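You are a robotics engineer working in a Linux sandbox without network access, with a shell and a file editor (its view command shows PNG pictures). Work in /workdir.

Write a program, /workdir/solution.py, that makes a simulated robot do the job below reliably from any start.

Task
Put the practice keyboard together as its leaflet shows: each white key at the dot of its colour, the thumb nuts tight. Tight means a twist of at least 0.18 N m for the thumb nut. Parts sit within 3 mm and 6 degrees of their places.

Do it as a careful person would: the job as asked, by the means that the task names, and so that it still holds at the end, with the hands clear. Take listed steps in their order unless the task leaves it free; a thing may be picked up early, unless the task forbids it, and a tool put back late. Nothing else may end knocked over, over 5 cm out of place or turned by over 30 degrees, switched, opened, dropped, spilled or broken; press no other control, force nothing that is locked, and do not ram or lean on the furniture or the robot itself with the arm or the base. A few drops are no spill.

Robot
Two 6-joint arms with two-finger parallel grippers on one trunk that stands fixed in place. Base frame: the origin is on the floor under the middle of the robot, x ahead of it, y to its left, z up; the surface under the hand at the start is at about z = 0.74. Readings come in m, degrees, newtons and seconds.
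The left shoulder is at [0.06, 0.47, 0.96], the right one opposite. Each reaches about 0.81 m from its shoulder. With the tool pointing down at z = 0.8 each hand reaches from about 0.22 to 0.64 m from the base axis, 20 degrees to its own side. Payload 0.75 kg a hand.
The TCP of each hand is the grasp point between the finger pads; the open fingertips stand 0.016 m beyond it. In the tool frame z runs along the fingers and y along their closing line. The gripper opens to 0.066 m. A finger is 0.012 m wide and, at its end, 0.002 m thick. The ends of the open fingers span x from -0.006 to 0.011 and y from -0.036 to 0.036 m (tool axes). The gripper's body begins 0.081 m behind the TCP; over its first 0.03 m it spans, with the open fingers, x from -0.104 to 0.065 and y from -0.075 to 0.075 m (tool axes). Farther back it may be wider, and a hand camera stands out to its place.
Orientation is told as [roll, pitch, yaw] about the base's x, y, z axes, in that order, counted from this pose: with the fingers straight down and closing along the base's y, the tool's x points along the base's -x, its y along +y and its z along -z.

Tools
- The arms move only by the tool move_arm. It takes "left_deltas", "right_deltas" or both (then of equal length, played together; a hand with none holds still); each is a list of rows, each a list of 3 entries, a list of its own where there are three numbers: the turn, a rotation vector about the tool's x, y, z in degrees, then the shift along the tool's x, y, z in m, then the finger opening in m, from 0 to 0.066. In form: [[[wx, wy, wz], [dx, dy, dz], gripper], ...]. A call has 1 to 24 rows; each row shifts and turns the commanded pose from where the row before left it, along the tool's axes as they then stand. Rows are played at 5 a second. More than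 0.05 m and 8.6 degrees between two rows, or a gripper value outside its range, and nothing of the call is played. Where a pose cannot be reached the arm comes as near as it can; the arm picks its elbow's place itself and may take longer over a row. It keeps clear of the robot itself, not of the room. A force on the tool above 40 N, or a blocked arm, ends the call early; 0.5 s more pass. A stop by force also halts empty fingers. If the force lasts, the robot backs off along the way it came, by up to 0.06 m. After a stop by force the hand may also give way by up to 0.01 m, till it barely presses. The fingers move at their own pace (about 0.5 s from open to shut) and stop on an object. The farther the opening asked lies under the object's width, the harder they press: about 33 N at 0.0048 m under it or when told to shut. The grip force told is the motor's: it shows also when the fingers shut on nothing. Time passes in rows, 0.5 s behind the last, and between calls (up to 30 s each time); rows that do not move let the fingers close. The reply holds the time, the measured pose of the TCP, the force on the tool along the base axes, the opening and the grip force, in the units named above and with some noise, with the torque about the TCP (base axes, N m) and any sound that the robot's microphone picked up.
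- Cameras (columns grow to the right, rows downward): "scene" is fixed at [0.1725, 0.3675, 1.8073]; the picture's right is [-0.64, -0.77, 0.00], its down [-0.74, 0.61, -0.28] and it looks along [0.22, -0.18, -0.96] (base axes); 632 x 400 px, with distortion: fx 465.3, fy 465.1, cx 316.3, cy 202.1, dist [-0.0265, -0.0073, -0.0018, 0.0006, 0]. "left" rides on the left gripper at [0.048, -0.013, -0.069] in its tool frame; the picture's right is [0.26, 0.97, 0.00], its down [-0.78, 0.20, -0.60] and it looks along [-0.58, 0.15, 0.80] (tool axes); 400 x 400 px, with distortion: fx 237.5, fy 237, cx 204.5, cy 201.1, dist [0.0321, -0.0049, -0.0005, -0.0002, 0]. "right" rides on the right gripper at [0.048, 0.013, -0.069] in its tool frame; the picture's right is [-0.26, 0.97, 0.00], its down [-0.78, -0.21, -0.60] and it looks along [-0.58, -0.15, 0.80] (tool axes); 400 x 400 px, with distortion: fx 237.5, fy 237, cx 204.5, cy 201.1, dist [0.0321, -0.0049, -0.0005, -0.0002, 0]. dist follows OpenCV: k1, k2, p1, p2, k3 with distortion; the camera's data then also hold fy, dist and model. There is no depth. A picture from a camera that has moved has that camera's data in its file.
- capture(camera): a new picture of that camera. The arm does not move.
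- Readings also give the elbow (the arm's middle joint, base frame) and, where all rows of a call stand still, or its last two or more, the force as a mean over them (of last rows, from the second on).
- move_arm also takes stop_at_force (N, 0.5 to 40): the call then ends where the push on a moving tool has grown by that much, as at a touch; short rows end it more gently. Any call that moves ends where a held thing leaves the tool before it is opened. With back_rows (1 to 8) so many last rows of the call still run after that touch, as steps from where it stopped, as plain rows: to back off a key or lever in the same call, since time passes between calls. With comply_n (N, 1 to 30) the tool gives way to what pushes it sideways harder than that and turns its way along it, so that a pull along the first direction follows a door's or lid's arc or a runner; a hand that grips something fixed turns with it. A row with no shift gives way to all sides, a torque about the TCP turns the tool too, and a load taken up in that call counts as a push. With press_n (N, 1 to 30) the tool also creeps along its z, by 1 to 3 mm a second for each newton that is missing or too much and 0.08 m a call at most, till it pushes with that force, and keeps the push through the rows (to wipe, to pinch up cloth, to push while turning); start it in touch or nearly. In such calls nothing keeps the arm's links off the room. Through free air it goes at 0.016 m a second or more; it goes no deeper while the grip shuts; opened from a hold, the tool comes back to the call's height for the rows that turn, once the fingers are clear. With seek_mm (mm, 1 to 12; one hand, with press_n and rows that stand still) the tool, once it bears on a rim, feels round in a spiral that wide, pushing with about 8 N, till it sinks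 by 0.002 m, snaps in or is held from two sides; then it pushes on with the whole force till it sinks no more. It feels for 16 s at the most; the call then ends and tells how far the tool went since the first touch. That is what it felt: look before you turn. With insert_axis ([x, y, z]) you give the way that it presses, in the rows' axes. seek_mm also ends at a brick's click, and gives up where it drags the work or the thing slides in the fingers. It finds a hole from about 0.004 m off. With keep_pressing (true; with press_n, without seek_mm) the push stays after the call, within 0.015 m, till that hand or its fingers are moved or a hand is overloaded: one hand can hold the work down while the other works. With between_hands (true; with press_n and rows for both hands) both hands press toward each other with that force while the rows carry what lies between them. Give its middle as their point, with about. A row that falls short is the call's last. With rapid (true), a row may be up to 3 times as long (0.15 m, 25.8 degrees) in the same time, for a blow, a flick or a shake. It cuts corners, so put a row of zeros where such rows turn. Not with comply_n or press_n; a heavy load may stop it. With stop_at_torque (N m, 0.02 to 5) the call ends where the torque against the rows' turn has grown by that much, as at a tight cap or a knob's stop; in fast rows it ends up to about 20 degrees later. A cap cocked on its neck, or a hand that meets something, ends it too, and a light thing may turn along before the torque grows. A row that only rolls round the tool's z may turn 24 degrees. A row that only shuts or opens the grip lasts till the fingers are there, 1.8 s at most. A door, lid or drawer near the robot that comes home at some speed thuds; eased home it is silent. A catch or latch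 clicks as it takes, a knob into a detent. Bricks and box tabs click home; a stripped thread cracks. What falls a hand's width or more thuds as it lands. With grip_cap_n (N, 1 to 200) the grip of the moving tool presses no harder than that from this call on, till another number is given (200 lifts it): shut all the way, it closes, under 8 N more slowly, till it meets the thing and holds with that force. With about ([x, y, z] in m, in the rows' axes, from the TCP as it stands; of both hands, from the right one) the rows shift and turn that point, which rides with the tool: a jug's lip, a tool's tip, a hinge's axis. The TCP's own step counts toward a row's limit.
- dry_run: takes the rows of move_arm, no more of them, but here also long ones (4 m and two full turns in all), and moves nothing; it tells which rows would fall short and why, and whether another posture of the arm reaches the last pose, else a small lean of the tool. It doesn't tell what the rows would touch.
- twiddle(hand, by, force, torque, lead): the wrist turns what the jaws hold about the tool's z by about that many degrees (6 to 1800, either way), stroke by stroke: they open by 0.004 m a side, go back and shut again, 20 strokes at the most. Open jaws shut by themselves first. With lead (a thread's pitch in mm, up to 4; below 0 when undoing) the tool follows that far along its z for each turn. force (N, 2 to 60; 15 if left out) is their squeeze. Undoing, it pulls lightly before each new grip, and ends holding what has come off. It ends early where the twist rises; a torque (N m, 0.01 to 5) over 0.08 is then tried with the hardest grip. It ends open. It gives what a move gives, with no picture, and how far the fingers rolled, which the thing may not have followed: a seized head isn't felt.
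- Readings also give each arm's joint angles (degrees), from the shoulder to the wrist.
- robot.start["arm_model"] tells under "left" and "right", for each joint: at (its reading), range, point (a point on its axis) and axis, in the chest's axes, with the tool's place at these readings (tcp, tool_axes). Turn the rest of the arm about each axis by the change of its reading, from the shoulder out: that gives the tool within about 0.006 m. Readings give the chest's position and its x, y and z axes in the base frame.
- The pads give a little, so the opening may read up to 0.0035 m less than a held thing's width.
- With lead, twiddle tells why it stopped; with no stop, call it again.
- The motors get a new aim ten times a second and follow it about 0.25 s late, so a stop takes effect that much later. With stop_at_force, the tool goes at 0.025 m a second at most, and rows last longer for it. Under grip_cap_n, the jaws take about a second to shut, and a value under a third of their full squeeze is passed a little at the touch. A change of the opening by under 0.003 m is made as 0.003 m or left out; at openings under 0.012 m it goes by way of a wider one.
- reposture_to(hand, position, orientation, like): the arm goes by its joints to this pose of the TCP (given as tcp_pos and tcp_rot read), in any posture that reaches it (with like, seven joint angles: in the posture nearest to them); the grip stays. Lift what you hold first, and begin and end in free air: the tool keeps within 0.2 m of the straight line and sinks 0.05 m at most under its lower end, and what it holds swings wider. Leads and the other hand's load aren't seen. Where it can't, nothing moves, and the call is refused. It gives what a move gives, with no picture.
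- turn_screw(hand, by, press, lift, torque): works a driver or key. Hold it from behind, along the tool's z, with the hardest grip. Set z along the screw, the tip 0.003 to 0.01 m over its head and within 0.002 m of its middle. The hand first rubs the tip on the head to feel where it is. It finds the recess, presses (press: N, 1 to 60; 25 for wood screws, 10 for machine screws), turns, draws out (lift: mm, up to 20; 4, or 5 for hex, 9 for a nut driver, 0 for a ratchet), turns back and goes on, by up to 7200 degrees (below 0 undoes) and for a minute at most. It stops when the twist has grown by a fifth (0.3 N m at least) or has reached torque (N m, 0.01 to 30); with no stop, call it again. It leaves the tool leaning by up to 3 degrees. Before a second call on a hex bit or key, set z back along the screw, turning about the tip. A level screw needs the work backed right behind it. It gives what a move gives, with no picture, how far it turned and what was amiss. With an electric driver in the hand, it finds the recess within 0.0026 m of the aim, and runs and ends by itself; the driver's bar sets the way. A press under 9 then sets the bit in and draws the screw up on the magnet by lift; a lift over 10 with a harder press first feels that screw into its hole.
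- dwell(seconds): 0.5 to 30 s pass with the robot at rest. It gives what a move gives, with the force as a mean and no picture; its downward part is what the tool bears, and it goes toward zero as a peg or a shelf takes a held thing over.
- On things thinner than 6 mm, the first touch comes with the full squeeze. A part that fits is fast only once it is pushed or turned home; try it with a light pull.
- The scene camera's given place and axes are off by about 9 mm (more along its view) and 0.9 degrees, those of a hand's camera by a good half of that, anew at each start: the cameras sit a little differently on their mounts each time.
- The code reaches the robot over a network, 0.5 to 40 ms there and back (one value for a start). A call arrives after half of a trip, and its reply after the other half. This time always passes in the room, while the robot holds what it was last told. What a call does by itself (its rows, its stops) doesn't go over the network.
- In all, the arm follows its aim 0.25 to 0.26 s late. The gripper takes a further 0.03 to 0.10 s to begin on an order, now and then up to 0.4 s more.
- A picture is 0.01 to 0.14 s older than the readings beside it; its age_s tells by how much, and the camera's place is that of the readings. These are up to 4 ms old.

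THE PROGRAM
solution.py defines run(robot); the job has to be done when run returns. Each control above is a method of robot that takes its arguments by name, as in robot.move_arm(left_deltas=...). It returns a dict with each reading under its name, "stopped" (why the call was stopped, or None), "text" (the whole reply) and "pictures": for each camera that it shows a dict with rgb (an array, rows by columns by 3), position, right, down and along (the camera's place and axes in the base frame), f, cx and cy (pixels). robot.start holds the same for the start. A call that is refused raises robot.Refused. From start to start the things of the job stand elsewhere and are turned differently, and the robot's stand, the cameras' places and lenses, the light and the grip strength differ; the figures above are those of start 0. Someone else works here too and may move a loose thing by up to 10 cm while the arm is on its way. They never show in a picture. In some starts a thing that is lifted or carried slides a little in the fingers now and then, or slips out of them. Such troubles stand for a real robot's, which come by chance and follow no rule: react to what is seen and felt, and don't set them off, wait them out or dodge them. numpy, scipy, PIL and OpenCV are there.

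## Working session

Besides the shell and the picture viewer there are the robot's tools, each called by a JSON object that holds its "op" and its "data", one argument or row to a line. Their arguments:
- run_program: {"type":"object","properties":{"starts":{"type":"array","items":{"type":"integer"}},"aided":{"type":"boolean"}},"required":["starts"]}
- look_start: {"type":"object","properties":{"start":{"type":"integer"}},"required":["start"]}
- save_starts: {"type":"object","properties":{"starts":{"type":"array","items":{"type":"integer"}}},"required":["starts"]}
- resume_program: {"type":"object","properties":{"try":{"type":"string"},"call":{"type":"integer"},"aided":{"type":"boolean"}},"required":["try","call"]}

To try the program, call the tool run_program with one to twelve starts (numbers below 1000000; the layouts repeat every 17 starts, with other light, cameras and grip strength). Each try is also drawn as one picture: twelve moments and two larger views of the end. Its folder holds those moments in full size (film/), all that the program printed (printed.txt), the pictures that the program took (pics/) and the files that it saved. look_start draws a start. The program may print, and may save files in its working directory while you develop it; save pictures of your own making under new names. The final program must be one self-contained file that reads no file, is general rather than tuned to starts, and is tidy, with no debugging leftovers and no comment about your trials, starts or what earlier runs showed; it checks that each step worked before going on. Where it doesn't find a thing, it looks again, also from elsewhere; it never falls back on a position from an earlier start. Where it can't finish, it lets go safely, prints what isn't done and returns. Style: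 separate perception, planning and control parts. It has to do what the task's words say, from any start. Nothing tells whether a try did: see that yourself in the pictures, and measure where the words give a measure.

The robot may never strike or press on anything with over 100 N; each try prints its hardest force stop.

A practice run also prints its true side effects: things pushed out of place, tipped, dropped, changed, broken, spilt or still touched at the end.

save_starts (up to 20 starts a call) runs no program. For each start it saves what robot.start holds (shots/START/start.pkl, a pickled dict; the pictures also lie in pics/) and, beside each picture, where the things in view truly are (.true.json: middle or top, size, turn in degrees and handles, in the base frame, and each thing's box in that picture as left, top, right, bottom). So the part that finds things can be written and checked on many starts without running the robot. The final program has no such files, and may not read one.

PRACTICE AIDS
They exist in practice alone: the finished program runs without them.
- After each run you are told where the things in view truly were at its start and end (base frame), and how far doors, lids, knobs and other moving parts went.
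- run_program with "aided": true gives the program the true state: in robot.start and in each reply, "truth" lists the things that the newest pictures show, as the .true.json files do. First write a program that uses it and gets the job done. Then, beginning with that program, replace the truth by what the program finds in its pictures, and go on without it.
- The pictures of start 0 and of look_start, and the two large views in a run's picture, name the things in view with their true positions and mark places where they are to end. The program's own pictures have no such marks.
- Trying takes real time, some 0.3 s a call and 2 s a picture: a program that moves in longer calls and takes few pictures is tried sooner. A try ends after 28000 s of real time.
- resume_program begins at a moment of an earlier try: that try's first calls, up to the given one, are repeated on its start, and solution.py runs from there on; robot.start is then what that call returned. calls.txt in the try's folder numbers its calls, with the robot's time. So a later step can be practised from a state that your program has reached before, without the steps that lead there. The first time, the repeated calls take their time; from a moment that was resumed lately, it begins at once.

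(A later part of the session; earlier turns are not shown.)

```bash
cd /workdir && cat > dev/pp.py <<'E'
"""pp.py RUN cols zoom name...: sheet of a run's own pictures -> pics/p.png"""
import cv2,sys,glob,numpy as np
run,cols,z=sys.argv[1],int(sys.argv[2]),float(sys.argv[3]);ims=[]
for n in sys.argv[4:]:
    f=glob.glob('/workdir/runs/%s/pics/%03d_[lr]*.png'%(run,int(n)))[0];im=cv2.resize(cv2.imread(f),None,fx=z,fy=z,interpolation=cv2.INTER_AREA if z<1 else cv2.INTER_CUBIC)
    cv2.putText(im,n,(4,16),0,.55,(0,255,255),2);ims.append(im)
ims+=[ims[0]*0]*(-len(ims)%cols)
cv2.imwrite('/workdir/pics/p.png',np.vstack([np.hstack(ims[i:i+cols]) for i in range(0,len(ims),cols)]))
E
python3 dev/pp.py 040_start515 4 0.9 505 507 510 519 524 526 529 531 536 543 549 551 558 560 566 572; sed -n '/^def rate(/,$p' src/45_find.py | sed -n 1,215p
```

```text
def rate(views, part, others, reaches, freedom):
    """Fits a part to pictures, and rates from 0 to 1 how well it then explains them."""
    places = [view.pose for view in views]
    near = [other for other in others if np.linalg.norm(other.middle - part.middle) < 190]
    freedoms = [freedom] + [Freedom([view], view.pose, (0.7, 0.7, 0.7, 0.15, 0.15, 0.15)) for view in views]
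    support = fit_edges(views, [part], freedoms, near, reaches, spacing=3 if part.kind == "nut" else 6)[part]
    rating = support.rating * (1.0 if part.on_edge else math.sqrt(colour_agreement(views, part, near)))
    if part.kind == "key":
        rating *= 1 - white_surroundings(views, part, near)
    if part.kind == "nut":
        rating *= np.median([nut_likeness(view, part) for view in views])
    for view, place in zip(views, places):
        view.pose = place
    return rating * (1.0 if part.pose[2, 2] > 0.8 else 0.93)


def rate_along(views, part, others):
    """Fits and rates a lying part; where that leaves a doubt, also from farther along its length."""
    start, rated = part.pose, []
    farther = [(along, (6, 3), 3) for along in (6, -6, 12, -12)]
    for along, reaches, doubt in [(0, (6, 3), 3), (0, (12, 6, 3), 12)] + farther:
        part.pose = start @ shift(along)
        freedom = resting([part], doubt, doubt / 2, lift=1.2, tilt=0.3)
        rated.append((rate(views, part, others, reaches, freedom), part.pose))
        if rated[-1][0] > SURE:
            break
    rating, part.pose = max(rated, key=lambda entry: entry[0])
    return rating


def rate_aloft(view, part, tool):
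    """Fits and rates a part that the other hand holds up; where that leaves a doubt, also from beside it."""
    start, rated = part.pose, []
    for along, aside in itertools.product((0, 6, -6), (0, 4, -4, 8, -8)):
        part.pose = start @ shift(along, aside)
        rated.append((rate([view], part, [], (8, 5, 3), Freedom([part], tool, (3, 3, 3, 0.8, 2, 0.8))), part.pose))
        if rated[-1][0] > SURE:
            break
    rating, part.pose = max(rated, key=lambda entry: entry[0])
    return rating


def identify(views, names, frame, others):
    """Which of these like things lies at a level frame, and how: flat, on its side or propped up. (rating, part)"""
    sample = Part("re" if names[0] in NOTES and len(names) > 1 else names[0], frame)
    views, rated, middle = clearest_views(views, sample, 3), [(0.0, None)], shift(*sample.shape.middle)
    sides = {"nut": (2,), "cheek": (1,), "rail": (1,)}.get(sample.kind, (1, -1, 2))
    level = [shift(y=aside) for aside in (0, 4, -4)] + [lying(sample.shape, quarters) for quarters in sides]
    propped = [shift(z=4) @ middle @ turn_x(roll * DEG) @ inverse(middle)
               for roll in (0, 18, -18) if sample.kind != "nut"]
    for start, flat in [(start, True) for start in level] + [(start, False) for start in propped] if views else ():
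        part = Part(sample.name, frame @ start)
        if rate(views, part, others, (9, 5), resting([part], 15, 6, *((1.5, 0.1) if flat else (9, 4)))) < 0.25:
            continue
        turns = [np.eye(4)] + [end_for_end(part.shape)] * (part.kind == "cheek")
        variants = [Part(name, part.pose @ turn) for name in names for turn in turns]
        variants.sort(key=lambda variant: -colour_agreement(views, variant, []))
        for variant in variants[:3 if quarter_turns(start) else 1]:
            if flat:
                lowered = Part(variant.name, shift(z=frame[2, 3] - variant.lowest) @ variant.pose)
                rated.append((rate(views, lowered, others, (5, 3), resting([lowered], 8, 4)), lowered))
            freedom = resting([variant], 8, 4, *((3, 0.6) if flat else (6, 3)))
            rated.append((rate(views, variant, others, (5, 3), freedom) - 0.04, variant))
        if max(rating for rating, _ in rated) > SURE:
            break
    rating, part = max(rated, key=lambda entry: entry[0])
    return rate_along(views, part, others) if 0.3 < rating < SURE else rating, part


def overlap(part, other):
    """Whether two things would fill the same room."""
    spine = part.shape.middle * (1, 0, 0.7) + np.linspace(-0.45, 0.45, 20)[:, None] * (part.shape.size[0], 0, 0)
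    return (other.shape.gaps(apply(inverse(other.pose) @ part.pose, spine)) < 1.5).mean() > 0.2


def find_parts(views, bench):
    """Adds to the bench those of its missing parts that the views show lying on the mat or the table."""
    top = TopView(views, bench.level + 16, bench.things) if bench.missing() else None
    for kind in ("key", "sharp", "cheek", "rail", "nut"):
        def wanted():
            return [name for name in bench.missing() if Part(name).kind == kind]

        matches = [match for marks in MARKS[kind] if wanted()
                   for match in top.match(marks, 2 * len(wanted()) + 3, bench.on_offer)]
        doubtful = []
        for _, frame in sorted(matches, key=lambda match: -match[0]):
            if wanted():
                frame = shift(z=bench.floor(Part(wanted()[0], frame).middle)) @ frame
                if not any(overlap(Part(wanted()[0], frame), other) for other in bench.things):
                    rating, part = identify(views, list(dict.fromkeys(wanted())), frame, bench.things)
                    trace("find", kind, round(_, 2), round(rating, 2), part and part.name, part and brief(part.pose @ shift(*part.shape.middle)))
                    if rating > SURE:
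                        bench.admit(part)
                    elif rating > LIKELY[kind]:
                        doubtful.append((rating, part))
        for _, part in sorted(doubtful, key=lambda entry: -entry[0]):
            bench.admit(part)


def likely_slides(view, things):
    """The slides over the table by which these things, moving together, would best explain a view's colours."""
    pixels = np.indices((32, 32)).reshape(2, -1).T / 32 * view.free.shape[::-1]
    distance, shade, *_, material = first_hits(view, things, pixels)
    surface = np.array([SURFACES.index(name) if name in SURFACES else 0 for name in LOOKS])[material]
    keep = (surface > 0) & (shade < 0.5)
    points = view.pose[:3, 3] + view.rays(pixels)[keep] * distance[keep, None]
    odds, middle, found = surface_odds(view), shift(*things[0].middle), []
    offsets = box_skin(((-126, 126), (-126, 126), (0, 0)), 7)
    for angle in range(-35, 36, 5):
        turn = middle @ turn_z(angle * DEG) @ inverse(middle)
        spots = view.project(apply(turn, points) + offsets[:, None])
        shown = view.shows(spots)
        u, v = np.rint(spots).astype(int).transpose(2, 0, 1) * shown
        scores = np.where(shown, odds[v, u, surface[keep]], 0.35).sum(1)
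        found.append((scores.max(), shift(*offsets[scores.argmax()]) @ turn))
    return [slide for _, slide in sorted(found, key=lambda entry: -entry[0])[:3]]


def follow_bed(view, bench):
    """Puts the bed, with all that is fitted on it, where a view shows it. Returns whether the view does."""
    things, told, found = [bench.bed] + bench.fitted, view.pose, []
    for slide in likely_slides(view, things) + [np.eye(4)]:
        view.pose = inverse(slide) @ told
        found.append((lock(view, things, 10, 4), told @ inverse(view.pose) @ bench.bed.pose))
        if found[-1][0] > LOCKED:
            break
    (share, seen), view.pose = max(found, key=lambda entry: entry[0]), told
    if share < 0.53:
        return False
    slide = shift(*seen[:2, 3], bench.level) @ turn_z(heading(seen)) @ inverse(bench.bed.pose)
    for thing in things:
        thing.pose = rigid(slide @ thing.pose)
    fit_edges([view], things, [slack(view), bench.sliding([], 5)], spacing=7)
    return True


def close_in(view, bench, load=()):
    """Sets the place of a close view, with its hand's load, by the bed, which may have been nudged by some mm."""
    things, found = [bench.bed] + bench.fitted, []
    bodies = things + [view, *load]
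    believed = [body.pose for body in bodies]
    for nudge in ((0, 0), (0, 7), (0, -7), (0, 13), (0, -13), (5, 3), (-5, -3), (5, -3), (-5, 3), (9, 6), (-9, -6)):
        slide = shift(*believed[0][:3, :2] @ nudge)
        for body, place in zip(bodies, believed):
            body.pose = slide @ place if body in things else place
        support = fit_edges([view], things, [slack(view, load), bench.sliding([], 1.5)], load, (12, 6, 3), 7)
        found.append((pooled(support.values()).share - np.hypot(*nudge) / 300, [body.pose for body in bodies]))
        trace("  nudge", nudge, round(found[-1][0], 2), (bodies[0].pose - believed[0])[:2, 3].round(1))
        if found[-1][0] > 0.8:
            break
    for body, place in zip(bodies, max(found, key=lambda entry: entry[0])[1]):
        body.pose = place


def misfit(part, seat):
    """How far a part's middle is from where it would be in a seat. The play of a hole along the part counts less."""
    middle = shift(*part.shape.middle)
    return np.linalg.norm((inverse(seat @ middle) @ part.pose @ middle)[:3, 3] * (0.6, 1, 1))


def in_seat(part, seat):
    """Whether a part is in a seat, the right way round; a nut only has to be on its thread."""
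    lifts = np.arange(THREAD_LENGTH + 1) if part.kind == "nut" else [0]
    return any(misfit(part, seat @ shift(z=lift) @ turn) < 2.8 and np.abs((seat @ turn - part.pose)[:3, :3]).max() < 0.2
               for turn in symmetries(part.name) for lift in lifts)
```

View /workdir/pics/p.png

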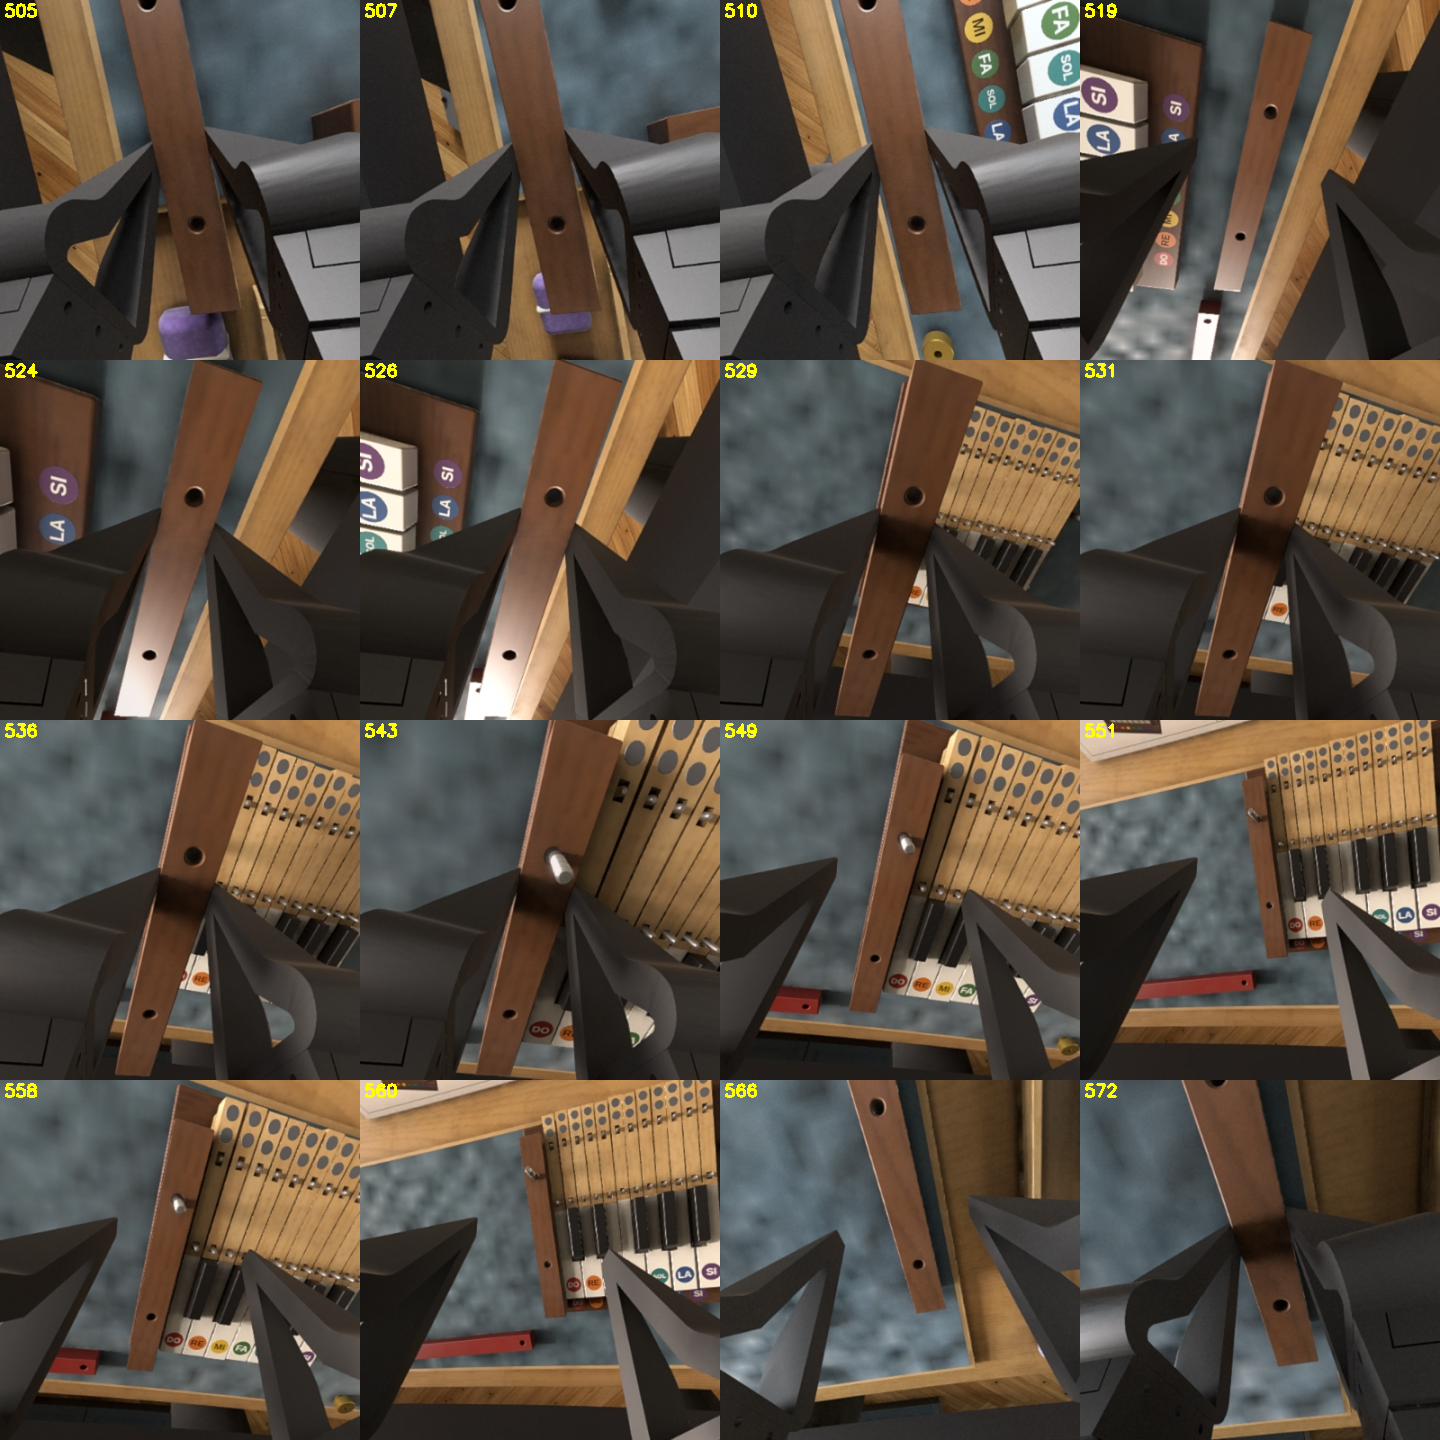

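```bash
cd /workdir && sed -n 1,262p src/40_fit.py
```

```text
# ======================================================================
# Perception: fitting known shapes to the edges in a picture
# ======================================================================

TINT_MEAN = np.array([look[:3] for look in LOOKS.values()])
TINT_SPREAD = np.array([look[3:] for look in LOOKS.values()])


def tint(rgb):
    """Log brightness, red over green and blue over green."""
    logs = np.log(rgb + np.float32(8))
    red, green, blue = logs[..., 0], logs[..., 1], logs[..., 2]
    return np.stack([(red + green + blue) / 3, red - green, blue - green], -1)


def expected_tint(material, shade):
    """The mean and the spread of a material's tint; shade runs from 0 (facing up) to 1 (facing sideways)."""
    shade = shade[..., None] * (1, 0, 0)
    darker = np.where(material == MATERIAL["walnut"], 0.25, 0.7)[..., None]
    return TINT_MEAN[material] - darker * shade, TINT_SPREAD[material] + 0.15 * shade


def tint_misfit(tints, material, shade):
    """How far tints are from a material's, in squared spreads. Glare and over-exposure wash a colour out."""
    mean, spread = (np.float32(value) for value in expected_tint(material, shade))
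    excess = tints[..., :1] - mean[..., :1]
    chroma = tints[..., 1:] - mean[..., 1:] * np.exp(-np.maximum(excess, 0))
    return (excess[..., 0] / spread[..., 0]) ** 2 + ((chroma / spread[..., 1:]) ** 2).sum(-1)


class View:
    """One picture, the place of its camera and the pixels that the fingers leave free."""

    def __init__(self, picture, kinematics, joints, gain):
        self.rgb, self.gain = np.ascontiguousarray(picture["rgb"], np.uint8), gain
        self.kinematics, self.joints = kinematics, joints
        self.focal = np.array([picture["f"], picture.get("fy", picture["f"])], float)
        self.centre = np.array([picture["cx"], picture["cy"]], float)
        self.distortion = np.array(picture.get("dist", np.zeros(5)), float)
        self.pose = kinematics.camera(joints)
        self.free = np.ones(self.rgb.shape[:2], np.uint8)

    @staticmethod
    def told_pose(picture):
        axes = np.column_stack([picture["right"], picture["down"], picture["along"]])
        return pose(Rotation.from_matrix(axes).as_matrix(), 1000 * np.asarray(picture["position"]))

    def project(self, points):
        local = apply(inverse(self.pose), points)
        depth = np.maximum(local[..., 2], 1e-3 + np.hypot(local[..., 0], local[..., 1]) / 6)
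        x, y = local[..., 0] / depth, local[..., 1] / depth
        k1, k2, p1, p2, _ = self.distortion
        r2 = np.minimum(x * x + y * y, 2.0)
        gain = 1 + k1 * r2 + k2 * r2 * r2
        bent = [x * gain + 2 * p1 * x * y + p2 * (r2 + 2 * x * x), y * gain + p1 * (r2 + 2 * y * y) + 2 * p2 * x * y]
        return np.stack(bent, -1) * self.focal + self.centre

    def rays(self, pixels):
        flat = (np.asarray(pixels, float).reshape(-1, 1, 2) - self.centre) / self.focal
        flat = cv2.undistortPoints(flat, np.eye(3), self.distortion)[:, 0]
        return unit(np.c_[flat, np.ones(len(flat))]) @ self.pose[:3, :3].T

    def shows(self, pixels):
        height, width = self.free.shape
        u, v = np.rint(pixels[..., 0]).astype(int), np.rint(pixels[..., 1]).astype(int)
        inside = (u > 1) & (v > 1) & (u < width - 2) & (v < height - 2)
        return inside & (self.free[np.clip(v, 0, height - 1), np.clip(u, 0, width - 1)] > 0)

    def colours(self, pixels):
        """Colours at a two-dimensional array of pixel places."""
        found = cv2.remap(self.rgb, pixels.astype(np.float32), None, cv2.INTER_LINEAR, borderMode=cv2.BORDER_REPLICATE)
        return found * self.gain

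    def blank(self, mask, points, border):
        """Clears, in a mask of this picture, whatever the hull of these points covers."""
        points = points[apply(inverse(self.pose), points)[:, 2] > 1]
        if len(points) > 2:
            hull = cv2.convexHull(np.rint(self.project(points)).astype(np.int32))
            cv2.fillConvexPoly(mask, hull, 0)
            cv2.polylines(mask, [hull], True, 0, 2 * border + 1)

    def hide_fingers(self, opening, border=4):
        tool = self.pose @ inverse(self.kinematics.mount)
        self.free[:] = 1
        for side, span in itertools.product((-1, 1), ((15, 0), (0, -48), (-48, -80))):
            corners = np.array([c for z in np.linspace(*span, 16)
                                for c in itertools.product(*finger_slice(z, opening, side))])
            inner = np.abs(corners[:, 1]) < opening / 2 + 2
            corners[:, 1] += side * inner * np.maximum(5 - corners[:, 2], 0) * np.where(corners[:, 0] > 0, 0.13, 0.04)
            self.blank(self.free, apply(tool, corners), border)

    def finger_colour(self):
        """The grey fingers' colour, relative to its green: the camera's colour cast."""
        self.hide_fingers(WIDE_OPEN, 0)
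        inside = cv2.erode(1 - self.free, np.ones((15, 15), np.uint8)) > 0
        colours = cv2.blur(self.rgb.astype(np.float32), (5, 5))[inside] + 0.5
        colours = colours[colours[:, 1] <= np.percentile(colours[:, 1], 75)]
        return np.median(colours / colours[:, 1:2], 0)


def first_hits(view, bodies, pixels):
    """What should be seen at these pixels: distance, shade, body (-1 for none), solid, face and material."""
    rays = view.rays(pixels)
    distance, shade = np.full(len(rays), np.inf), np.zeros(len(rays))
    found = np.tile([-1, -1, -1, MATERIAL["anything"]], (len(rays), 1))
    for index, body in enumerate(bodies):
        reach, solid, face = body.shape.cast(apply(inverse(body.pose), view.pose[:3, 3]), rays @ body.pose[:3, :3])
        nearer = reach < distance
        if nearer.any():
            solid, face = solid[nearer], face[nearer]
            distance[nearer], shade[nearer] = reach[nearer], 1 - np.abs(body.pose[2, face])
            found[nearer] = np.c_[np.full(len(solid), index), solid, face, body.shape.material[solid]]
    return (distance, shade, *found.T)


class Edges:
    """The outline points of some bodies that a view should show, and the colour steps found near each."""

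    def __init__(self, view, bodies, others, reach, spacing=5.0):
        self.view, self.bodies = view, bodies
        columns = zip(*(self._outline(index, spacing) for index in range(len(bodies))))
        self.body, self.solid, self.line, self.local, self.pixel, self.normal = map(np.concatenate, columns)
        self.offset = self.merit = np.zeros((0, 1))
        if len(self.body):
            self._keep_visible(bodies + others)
        if len(self.body):
            self._find_steps(reach)
            # The points of one straight edge err together, so a long edge counts little more than a short one.
            bearing = np.int64(np.arctan2(*self.normal.T) % (2 * np.pi) / (np.pi / 2))
            _, edge, length = np.unique(np.c_[self.body, self.line, bearing] @ (10 ** 6, 5, 1), False, True, True)
            self.weight = 1.5 / (1 + length[edge] / 4)

    def _outline(self, index, spacing):
        body, view = self.bodies[index], self.view
        shape, eye = body.shape, apply(inverse(body.pose), view.pose[:3, 3])
        local, limb = shape.edge_point.copy(), shape.edge_radius != 0
        local[limb] += shape.edge_radius[limb, None] * unit(np.cross(shape.edge_step[limb], local[limb] - eye))
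        pixel = view.project(apply(body.pose, local))
        along = view.project(apply(body.pose, local + 0.1 * shape.edge_step)) - pixel
        stride = np.clip(np.rint(0.1 * spacing / (np.linalg.norm(along, axis=1) + 1e-6)), 1, 99).astype(int)
        keep = view.shows(pixel) & (shape.edge_rank % stride == 0)
        normal = unit(along[keep]) @ np.array([[0.0, 1.0], [-1.0, 0.0]])
        owner = np.full(keep.sum(), index)
        return owner, shape.edge_solid[keep], shape.edge_line[keep], local[keep], pixel[keep], normal

    def points(self):
        frames = np.array([body.pose for body in self.bodies])[self.body]
        return np.einsum("nij,nj->ni", frames[:, :3, :3], self.local) + frames[:, :3, 3]

    def _keep_visible(self, bodies):
        depth = np.linalg.norm(self.points() - self.view.pose[:3, 3], axis=1)
        probes = np.concatenate([self.pixel - 0.8 * self.normal, self.pixel + 0.8 * self.normal])
        hits = first_hits(self.view, bodies, probes)
        distance, shade, body, solid, face, material = (column.reshape(2, -1) for column in hits)
        close = np.abs(distance - depth) < 0.6 + 0.012 * depth
        own = (body == self.body) & (solid == self.solid)
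        hidden = (distance < depth) & ~close & ~own
        distinct = (material[0] != material[1]) | ((face[0] != face[1]) & ~np.isin(material[0], SHINY))
        inside = body == self.body
        keep = (own & (close | ~inside[::-1])).any(0) & ~hidden.any(0) & distinct
        # A crease right beside the silhouette can't be told from it.
        crease = np.flatnonzero(keep & inside.all(0) & (face[0] != face[1]))
        if len(crease):
            probes = np.concatenate([self.pixel[crease] + k * self.normal[crease] for k in (-3.5, 3.5)])
            keep[crease] = (first_hits(self.view, self.bodies, probes)[2].reshape(2, -1) == self.body[crease]).all(0)
        self.sides, self.shades = material.T, shade.T
        for name in ("body", "solid", "line", "local", "pixel", "normal", "sides", "shades"):
            setattr(self, name, getattr(self, name)[keep])

    def _find_steps(self, reach, count=4):
        """Keeps the likeliest colour steps across each outline point: their offsets and how well they fit."""
        offsets = np.arange(-reach - 2, reach + 2.1, 0.5)
        line = self.pixel[:, None] + offsets[:, None] * self.normal[:, None]
        along = self.normal[:, None, ::-1] * (1, -1)
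        profile = sum(self.view.colours(line + k * along) for k in (-1.2, 0, 1.2)) / 3
        slope = np.linalg.norm(profile[:, 5:-1] + profile[:, 4:-2] - profile[:, 2:-4] - profile[:, 1:-5], axis=2)
        before, here, after = slope[:, :-2], slope[:, 1:-1], slope[:, 2:]
        peak = (here > before) & (here >= after) & self.view.shows(line[:, 4:-4])
        place = offsets[4:-4] + 0.25 * (after - before) / np.maximum(2 * here - before - after, 1e-6)
        tints = tint(profile)
        first, second = tints[:, 1:-7], tints[:, 7:-1]
        mean, spread = expected_tint(self.sides[:, :, None], self.shades[:, :, None])
        spread = spread + (0.15, 0.04, 0.05)
        blur = 0.25 * np.abs(second - first)
        misfit = (((first - mean[:, 0]) / (spread[:, 0] + blur)) ** 2
                  + ((second - mean[:, 1]) / (spread[:, 1] + blur)) ** 2).sum(2)
        wanted = mean[:, 1] - mean[:, 0]
        leeway = 0.6 * np.hypot(spread[:, 0], spread[:, 1]) + 0.2 * np.abs(wanted)
        misfit += (((second - first - 0.8 * wanted) / leeway) ** 2).sum(2)
        merit = peak * here ** 2 / (here ** 2 + 14.0 ** 2) / (1 + (misfit / 9) ** 3)
        best = np.argsort(-merit, axis=1)[:, :count]
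        self.offset, self.merit = np.take_along_axis(place, best, 1), np.take_along_axis(merit, best, 1)
        self.offset[self.merit == 0] = 0

    def gaps(self, width):
        """How far each point is from the steps near it, and the belief that one of them is its own."""
        moved = ((self.view.project(self.points()) - self.pixel) * self.normal).sum(1)
        gap = self.offset - moved[:, None]
        weight = self.merit * np.exp(-0.5 * (gap / width) ** 2)
        total = weight.sum(1)
        return (weight * gap).sum(1) / (total + 1e-12), total / (total + 0.08)

    def gradients(self):
        """The change of each point's offset in pixels per millimetre that it moves."""
        local = apply(inverse(self.view.pose), self.points())
        flat = self.normal * self.view.focal / local[:, 2:]
        return np.c_[flat, -(flat * local[:, :2]).sum(1) / local[:, 2]] @ self.view.pose[:3, :3].T

    def crosswise(self):
        """Which of the points tell where their body is along its length."""
        lengthwise = np.array([body.pose[:3, 0] for body in self.bodies])[self.body]
        return np.abs((unit(self.gradients()) * lengthwise).sum(1)) > 0.5


class Freedom:
    """Lets things (bodies or views) move together, by about `spread` (mm, degrees) along a frame's axes."""

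    def __init__(self, members, frame, spread):
        self.members, self.frame = members, frame.copy()
        self.spread = np.array(spread, float) * (1, 1, 1, DEG, DEG, DEG)
        self.moved, self.doubt = np.zeros(6), self.spread.copy()

    def slopes(self, edges, points, gradients):
        sign = np.array([(body in self.members) - (edges.view in self.members) for body in edges.bodies])[edges.body]
        if not sign.any():
            return None
        pull = gradients @ self.frame[:3, :3] * sign[:, None]
        return np.c_[pull, np.cross(apply(inverse(self.frame), points), pull)]

    def move(self, twist):
        self.moved += twist
        motion = self.frame @ from_twist(twist) @ inverse(self.frame)
        for member in self.members:
            member.pose = rigid(motion @ member.pose)


def slack(view, load=(), distance=1.2, angle=0.35):
    """The freedom of a hand's camera, with the hand's load, to be a little off the place that its arm's joints give."""
    freedom = Freedom([view, *load], view.kinematics.camera(view.joints), [distance] * 3 + [angle] * 3)
    freedom.moved = to_twist(inverse(freedom.frame) @ view.pose)
    return freedom


def resting(parts, distance, angle, lift=0.3, tilt=0.15):
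    """The freedom of things to slide on what they lie on, and to sit a little higher or askew."""
    first = parts[0]
    frame = shift(*first.middle) @ turn_z(heading(first.pose))
    length, width, _ = first.shape.size
    return Freedom(parts, frame, (distance, distance, lift, tilt * min(2.5, length / width), tilt, angle))


def in_hand(part, tool, looseness):
    """The freedom of a part to slide and swivel between the pads, which keep it in their middle and square to them."""
    pad = tool @ shift(PAD_MIDDLE, 0, 10)
    freedom = Freedom([part], pad, (looseness, 0.8, looseness, 0.4, 2.5 * looseness, 0.7))
    held = inverse(pad) @ part.pose
    across = held[:3, np.abs(held[1, :3]).argmax()]
    across = across * np.sign(across[1])
    if across[1] > 0.99:
        middle = apply(held, (0, 0, part.shape.high[0, 2] / 2))
        freedom.moved[1::2] = middle @ across, across[2], -across[0]
    return freedom
```

```bash
cd /workdir && sed -n 1,91p src/20_shapes.py; grep -n "def colour_agreement" -A24 src/45_find.py; grep -n "def end_for_end" -A14 src/*.py; grep -n "def review" -A48 src/46_stray.py; cat dev/lib.py
```

```text
def box(material, x, y, z):
    return BOX, MATERIAL[material], (x[0], y[0], z[0]), (x[1], y[1], z[1])


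def rod(material, x, y, radius, z):
    return ROD, MATERIAL[material], (x - radius, y - radius, z[0]), (x + radius, y + radius, z[1])


def pin(material, x, y, radius, z):
    """An upright rod with a round top."""
    ball = (BALL,) + rod(material, x, y, radius, (z[1] - 2 * radius, z[1]))[1:]
    return [rod(material, x, y, radius, (z[0], z[1] - radius)), ball]


def around(middle, width):
    return middle - width / 2, middle + width / 2


class Shape:
    """A union of boxes, upright rods and balls, with points along its outlines."""

    def __init__(self, solids):
        self.kind, self.material, self.low, self.high = (np.array(column) for column in zip(*solids))
        self.bounds = np.array([self.low.min(0), self.high.max(0)], float)
        self.middle, self.size = self.bounds.mean(0), self.bounds[1] - self.bounds[0]
        self.corners = np.array(list(itertools.product(*self.bounds.T)))
        rows = np.array([(index, *row) for index in range(len(solids)) for row in self._outline(index)])
        self.edge_solid, self.edge_rank = rows[:, 0].astype(int), rows[:, 1].astype(int)
        self.edge_line = np.cumsum(np.diff(self.edge_rank, prepend=0) != 1)
        self.edge_point, self.edge_step, self.edge_radius = rows[:, 2:5], rows[:, 5:8], rows[:, 8]

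    def _outline(self, index, spacing=1.2):
        """Yields (rank on its edge, point, step to the next, radius of a rounded limb)."""
        low, high, kind = self.low[index], self.high[index], self.kind[index]
        size, middle = high - low, (low + high) / 2

        def line(start, axis, radius=0.0):
            count = int(size[axis] / spacing)
            step = np.eye(3)[axis] * size[axis] / max(count, 1)
            for k in range(count if count > 1 else 0):
                yield (k - count // 2, *(start + (k + 0.5) * step), *step, radius)

        if kind == BOX:
            for axis, a, b in itertools.product(range(3), (0, 1), (0, 1)):
                yield from line(low + np.roll((0, a, b), axis) * size, axis)
        elif kind == ROD:
            radius = size[0] / 2
            count = 8 * int(np.ceil(2 * np.pi * radius / spacing / 8))
            for z, k in itertools.product((low[2], high[2]), range(count)):
                c, s = radius * math.cos(2 * np.pi * k / count), radius * math.sin(2 * np.pi * k / count)
                yield k, middle[0] + c, middle[1] + s, z, -2 * np.pi * s / count, 2 * np.pi * c / count, 0, 0
            for side in (-1, 1):
                yield from line(np.r_[middle[:2], low[2]], 2, side * radius)
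        else:
            for step, side in itertools.product(((4, 0, 0), (0, 4, 0), (3, 3, 0), (3, -3, 0)), (-1, 1)):
                yield (0, *middle, *step, side * size[0] / 2)

    def cast(self, origin, rays):
        """For rays from one origin: distance to the first hit (inf for none), its solid and its face."""
        distance = np.full(len(rays), np.inf)
        solid, face = np.zeros(len(rays), int), np.zeros(len(rays), int)
        rays = np.where(np.abs(rays) < 1e-7, 1e-7, rays)
        ends = (self.bounds - origin)[:, None] / rays
        near = np.flatnonzero(ends.min(0).max(1) <= ends.max(0).min(1))
        if not len(near):
            return distance, solid, face
        d = rays[near].T[:, :, None]
        a, b = (self.low - origin).T[:, None] / d, (self.high - origin).T[:, None] / d
        enter, leave = np.minimum(a, b), np.maximum(a, b)
        curved = np.flatnonzero(self.kind != BOX)
        if len(curved):
            axes = np.ones((len(curved), 3))
            axes[:, 2] = self.kind[curved] == BALL
            centre = ((self.low[curved] + self.high[curved]) / 2 - origin) * axes
            radius = (self.high[curved, 0] - self.low[curved, 0]) / 2
            square, mixed = rays[near] ** 2 @ axes.T, rays[near] @ centre.T
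            spare = mixed ** 2 - square * ((centre ** 2).sum(1) - radius ** 2)
            root = np.where(spare > 0, np.sqrt(np.abs(spare)), -1.0)
            enter[:2, :, curved], leave[:2, :, curved] = (mixed - root) / square, (mixed + root) / square
        first = enter.max(0)
        first[(first > leave.min(0)) | (first < 0)] = np.inf
        best, rows = first.argmin(1), np.arange(len(near))
        distance[near], solid[near], face[near] = first[rows, best], best, enter[:, rows, best].argmax(0)
        return distance, solid, face

    def gaps(self, points):
        """The distance of each point from the solids' boxes; below zero inside."""
        beyond = np.maximum(self.low - points[:, None], points[:, None] - self.high)
        return (np.linalg.norm(np.maximum(beyond, 0), axis=2) + np.minimum(beyond.max(2), 0)).min(1)

163:def colour_agreement(views, part, others):
164-    """How well the pictures' colours suit a part at its pose, from 0 to 1. Each of its materials counts alike."""
165-    shape, ring = part.shape, np.array([(math.cos(k * np.pi / 4), math.sin(k * np.pi / 4)) for k in range(8)])
166-    probes = []
167-    for low, high, material in zip(shape.low, shape.high, shape.material):
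168-        across = 0.5 + ring * (0.1 if material == MATERIAL["hole"] else 0.38)
169-        probes += [low + (high - low) * (*place, z) for place in across for z in (0, 0.5, 1)]
170-    sums = np.zeros((2, len(MATERIAL)))
171-    for view in views:
172-        pixels = view.project(apply(part.pose, probes))
173-        _, shade, body, solid, face, material = first_hits(view, [part] + list(others), pixels)
174-        tints = tint(view.colours(pixels[None])[0])
175-        glare = (material == MATERIAL["brass"]) & (tints[:, 0] > 5.3)
176-        score = np.maximum(1 / (1 + (tint_misfit(tints, material, shade) / 7) ** 2), 0.7 * glare)
177-        facing = np.abs((view.rays(pixels) * part.pose[:3, face].T).sum(1))
178-        visible = view.shows(pixels) & (body == 0) & (solid == np.arange(len(probes)) // 24)
179-        weight = visible * np.interp(facing, (0.2, 0.7), (0, 1))
180-        sums += [np.bincount(material, values, len(MATERIAL)) for values in (weight * score, weight)]
181-    scores, weights = sums / np.maximum(sums[1], 8 * len(views))
182-    return scores.sum() / max(weights.sum(), 1e-9)
183-
184-
185-def white_surroundings(views, key, others):
186-    """The share of white round a key's head: much of it means that the head is a piece of some larger white thing."""
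187-    around_head = box_skin([*zip(key.shape.low[0] - 5, key.shape.high[0] + 5)], 5)
src/45_find.py:219:def end_for_end(shape):
src/45_find.py-220-    return shift(shape.middle[0]) @ turn_z(np.pi) @ shift(-shape.middle[0])
src/45_find.py-221-
src/45_find.py-222-
src/45_find.py-223-def clearest_views(views, part, count, least=0.12):
src/45_find.py-224-    """The views that show most of a part, and most steeply."""
src/45_find.py-225-    spine = apply(part.pose, part.shape.middle + np.linspace(-0.55, 0.55, 12)[:, None] * (part.shape.size[0], 0, 0))
src/45_find.py-226-    merits = [(view.shows(view.project(spine)) * unit(view.pose[:3, 3] - spine)[:, 2] ** 2).mean() for view in views]
src/45_find.py-227-    return [views[k] for k in np.argsort(merits)[::-1][:count] if merits[k] > least]
src/45_find.py-228-
src/45_find.py-229-
src/45_find.py-230-def rate(views, part, others, reaches, freedom):
src/45_find.py-231-    """Fits a part to pictures, and rates from 0 to 1 how well it then explains them."""
src/45_find.py-232-    places = [view.pose for view in views]
src/45_find.py-233-    near = [other for other in others if np.linalg.norm(other.middle - part.middle) < 190]
138:def review(views, bench):
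139-    """Checks the loose parts that the views should show, and looks for those that are gone. Returns places of doubt."""
140-    doubtful = []
141-    for part in list(bench.loose):
142-        clear = clearest_views(views, part, 2, least=0.4)
143-        rating = rate_along(clear, part, bench.apart_from(part)) if clear else 1.0
144-        if rating < SURE:
145-            trace("review", part.name, round(rating, 2))
146-            bench.loose.remove(part)
147-            doubtful += [part] * int(rating > (LIKELY_ASTRAY if bench.perched(part) else LIKELY)[part.kind])
148-    find_parts(views, bench)
149-    for part in doubtful:
150-        if not bench.perched(part):
151-            bench.admit(part)
152-    hints = find_strays(views, bench)
153-    for part in doubtful:
154-        bench.admit(part)
155-    return hints
156-
# loads the program's sections + drawing helpers for offline work
import os; os.environ['OPENBLAS_NUM_THREADS']='1'
import sys,glob,json,time,pickle; sys.path.insert(0,'/workdir/dev')
from v import sheet,load
for f in sorted(glob.glob('/workdir/src/*.py')): exec(compile(open(f).read(),f,'exec'))
np.set_printoptions(precision=2,suppress=True,linewidth=200)
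exec(open('/workdir/dev/draw.py').read())
def survey_data(run):
    D=load(run)
    class R: start=D['start']
    A={s:Arm(R,s) for s in('left','right')};V=[]
    for e in D['log']:
        v=View(e['p'],A[e['side']].kinematics,e['q'],A[e['side']].gain);v.hide_fingers(66,16);v.tag=e['tag'];v.side=e['side'];V.append(v)
    return A,V
def truth(s): return json.load(open(f'/workdir/shots/{s%17}/pics/000_scene.true.json'))['things']
VERB=int(os.environ.get('VERB',0))
def trace(*a):
    if VERB: print(*a)
def compare(parts,s):
    T=truth(s);out=[]
    for p in parts:
        c=[t for t in T if p.name in t['name'].split()]
        if not c: out.append(f'{p.name}{p.middle.round()}');continue
        t=min(c,key=lambda t:np.linalg.norm(np.array(t['centre'])*1000-p.middle));d=p.middle-np.array(t['centre'])*1000
        out.append('%s %.0f,%.0f,%.0f/%.0f'%(p.name,*d,wrap(heading(p.pose)-(t['yaw']+90*(p.name!='rail'))*DEG)/DEG)+('' if p.pose[2,2]>.998 else ' T%.0f'%np.degrees(np.arccos(p.pose[2,2]))))
    print(len(parts),'; '.join(out))
def surveyed(s):
    A,V=survey_data(f'006_start{s}');(A['left'].gain[:],A['right'].gain[:]),el,er,C,P=pickle.load(open(f'/tmp/s1_{s}.pkl','rb'));A['left'].kinematics.errors=el;A['right'].kinematics.errors=er
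    for v,(T,l) in zip(V,C): v.pose=T;v.locked=l;v.hide_fingers(66)
    return A,V,[Part(*p) for p in P]
PAL=np.array([(120,120,120),(40,70,130),(120,60,20),(230,190,110),(255,255,255),(0,0,0),(0,200,0),(255,0,0),(255,255,0)],float)
def topimg(top): return (np.einsum('kij,kc->ijc',np.array([top.odds[n] for n in SURFACES]),PAL)+60*~top.seen[...,None]).astype(np.uint8)
def logged(run):
    out={}
    with open(glob.glob(f'/workdir/runs/{run}*/views.pkl')[0] if '_' not in run else f'/workdir/runs/{run}/views.pkl','rb') as f:
        while True:
            try: d=pickle.load(f)
            except EOFError: return out
            out[d['n']]=d
def revive(d):
    v=View.__new__(View);v.__dict__.update(d['v']);v.rgb=cv2.imdecode(d['png'],1);v.free=np.unpackbits(d['free']).reshape(400,400)
    v.kinematics=Kinematics.__new__(Kinematics);v.kinematics.__dict__.update(d['kin']);return v,[Part(*b) for b in d['bodies']]
def state(path):
    D=pickle.load(open('/workdir/runs/'+path,'rb'))
    class R: start=pickle.load(open('/workdir/shots/0/start.pkl','rb'));Refused=KeyError
    job=Assembly(R);b=job.bench
    for a,(k,d) in zip(job.arms,D['arms']): a.kinematics.__dict__.update(k);d.pop('servo',0);a.__dict__.update(d)
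    b.bed=Part('bed',D['bed']);b.mat=D['mat'];b.loose=[Part(*p) for p in D['loose']];b.fitted=[Part(*p) for p in D['fitted']];return job
def states(run): return sorted(int(f.split('_')[-1][:-4]) for f in glob.glob(f'/workdir/runs/{run}/state_*.pkl'))
```

```bash
cd /workdir && sed -n 263,340p src/40_fit.py; ls runs/03[4-7]_start*/views.pkl | wc -l; cat dev/sv.py | head -30
```

```text
class Calibration:
    """The freedom of an arm's errors, which move all of its views."""

    def __init__(self, kinematics, views):
        self.kinematics, self.spread, self.moved = kinematics, kinematics.ERROR_SPREAD, kinematics.errors
        self.effects = {view: self._effects(view.joints) for view in views if view.kinematics is kinematics}

    def _effects(self, joints):
        back, columns = inverse(self.kinematics.camera(joints)), []
        for nudge in 0.01 * np.eye(len(self.spread)):
            self.kinematics.errors += nudge
            columns.append(to_twist(back @ self.kinematics.camera(joints)) / 0.01)
            self.kinematics.errors -= nudge
        return np.column_stack(columns)

    def slopes(self, edges, points, gradients):
        if edges.view not in self.effects:
            return None
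        return slack(edges.view).slopes(edges, points, gradients) @ self.effects[edges.view]

    def move(self, step):
        offsets = {view: inverse(self.kinematics.camera(view.joints)) @ view.pose for view in self.effects}
        self.kinematics.errors += step
        for view, offset in offsets.items():
            view.pose = rigid(self.kinematics.camera(view.joints) @ offset)


def improve(outlines, freedoms, width):
    """One Gauss-Newton step of all freedoms toward the colour steps."""
    stiffness = 1 / np.concatenate([freedom.spread for freedom in freedoms]) ** 2
    columns = np.split(np.arange(len(stiffness)), np.cumsum([len(freedom.spread) for freedom in freedoms])[:-1])
    matrix, pull = np.diag(stiffness), -stiffness * np.concatenate([freedom.moved for freedom in freedoms])
    for edges in outlines:
        gap, belief = edges.gaps(width)
        points, gradients = edges.points(), edges.gradients()
        blocks = [(own, freedom.slopes(edges, points, gradients)) for own, freedom in zip(columns, freedoms)]
        blocks = [block for block in blocks if block[1] is not None]
        if blocks:
            used, slopes = (np.hstack(column) for column in zip(*blocks))
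            weighted = slopes.T * (belief * edges.weight / (1.5 * width) ** 2)
            matrix[np.ix_(used, used)] += weighted @ slopes
            pull[used] += weighted @ gap
    doubt = np.linalg.inv(matrix)
    for own, freedom in zip(columns, freedoms):
        freedom.move(doubt[own] @ pull)
        freedom.doubt = np.sqrt(doubt[own, own])


class Support(collections.namedtuple("Support", "share count crosswise")):
    """The share of a body's visible outline that was found, its number of points, and the share found across it."""

    @property
    def rating(self):
        return self.share * self.count / (self.count + 4) * min(1.0, 0.3 + self.crosswise)


def fit_edges(views, bodies, freedoms, others=(), reaches=(8, 3), spacing=5.0):
    """Moves things so that their outlines meet the pictures' edges, and returns each body's Support.

    The `others` only hide what is behind them.
    """
    outlines = []
    for reach in reaches:
        outlines = [Edges(view, list(bodies), list(others), reach, spacing) for view in views]
        outlines = [edges for edges in outlines if len(edges.body)]
        if outlines and freedoms:
            for width in np.geomspace(reach / 2, max(0.6, reach / 8), 5):
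                improve(outlines, freedoms, width)
    found = np.vstack([np.zeros((0, 3))]
                      + [np.c_[edges.body, edges.gaps(0.7)[1], edges.crosswise()] for edges in outlines])
    supports = {}
    for index, body in enumerate(bodies):
        _, belief, crosswise = found[found[:, 0] == index].T
        supports[body] = Support(belief.sum() / max(len(belief), 1), len(belief),
                                 (belief @ crosswise + 1.8) / (crosswise.sum() + 3))
    return supports
13
from lib import *
import lib
def picture(run,name):
    d=json.load(open(f'/workdir/runs/{run}/pics/{name}.json'));d['rgb']=cv2.imread(f'/workdir/runs/{run}/pics/{name}.png')[...,::-1];return d
def replay(run):
    """an Assembly whose arms replay a run's pictures"""
    J=state(f'{run}/state_{states(run)[0]}.pkl');M={}
    with open(f'/workdir/runs/{run}/moves.pkl','rb') as f:
        try:
            while True: m=pickle.load(f);M[m[0]]=m
        except EOFError: pass
    names=sorted((os.path.basename(f)[:-4] for f in glob.glob(f'/workdir/runs/{run}/pics/*.png') if '/000_' not in f),key=lambda n:int(n.split('_')[0]))
    J.taken=[]
    for a in J.arms:
        a.kinematics.errors[:]=0;cast=View(picture(run,'000_'+a.side),a.kinematics,a.joints,None).finger_colour();a.gain=np.float32((1,1,.96)/cast);a.width=66
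        def pic(a=a):
            n=names.pop(0);assert n.endswith(a.side),n
            q=M[max(k for k in M if k<=int(n.split('_')[0]) and M[k][1]==a.side)][9];p=picture(run,n)
            q2=a.kinematics.backward(View.told_pose(p)@inverse(a.kinematics.told_mount));a.joints=q2
            v=View(p,a.kinematics,q2,a.gain);v.hide_fingers(66);v.n=n;J.taken.append(v);return v
        a.picture=pic
    def send(arm,joints):
        for o in J.arms:
            if o is not arm: o.joints=o.parked
        arm.joints=joints
    J.lookout.send=send;J.bench.__init__();return J
def show(J):
    for v in J.taken:
        s=pooled(fit_edges([v],[J.bench.bed],[],reaches=(3,),spacing=8).values());r=pooled(fit_edges([v],J.bench.loose,[],reaches=(3,),spacing=8).values()) if J.bench.loose else s
        print(v.n,'bed %.2f %d parts %.2f %d'%(*s[:2],*r[:2]),(slack(v).moved/[1,1,1,DEG,DEG,DEG]).round(1))
```

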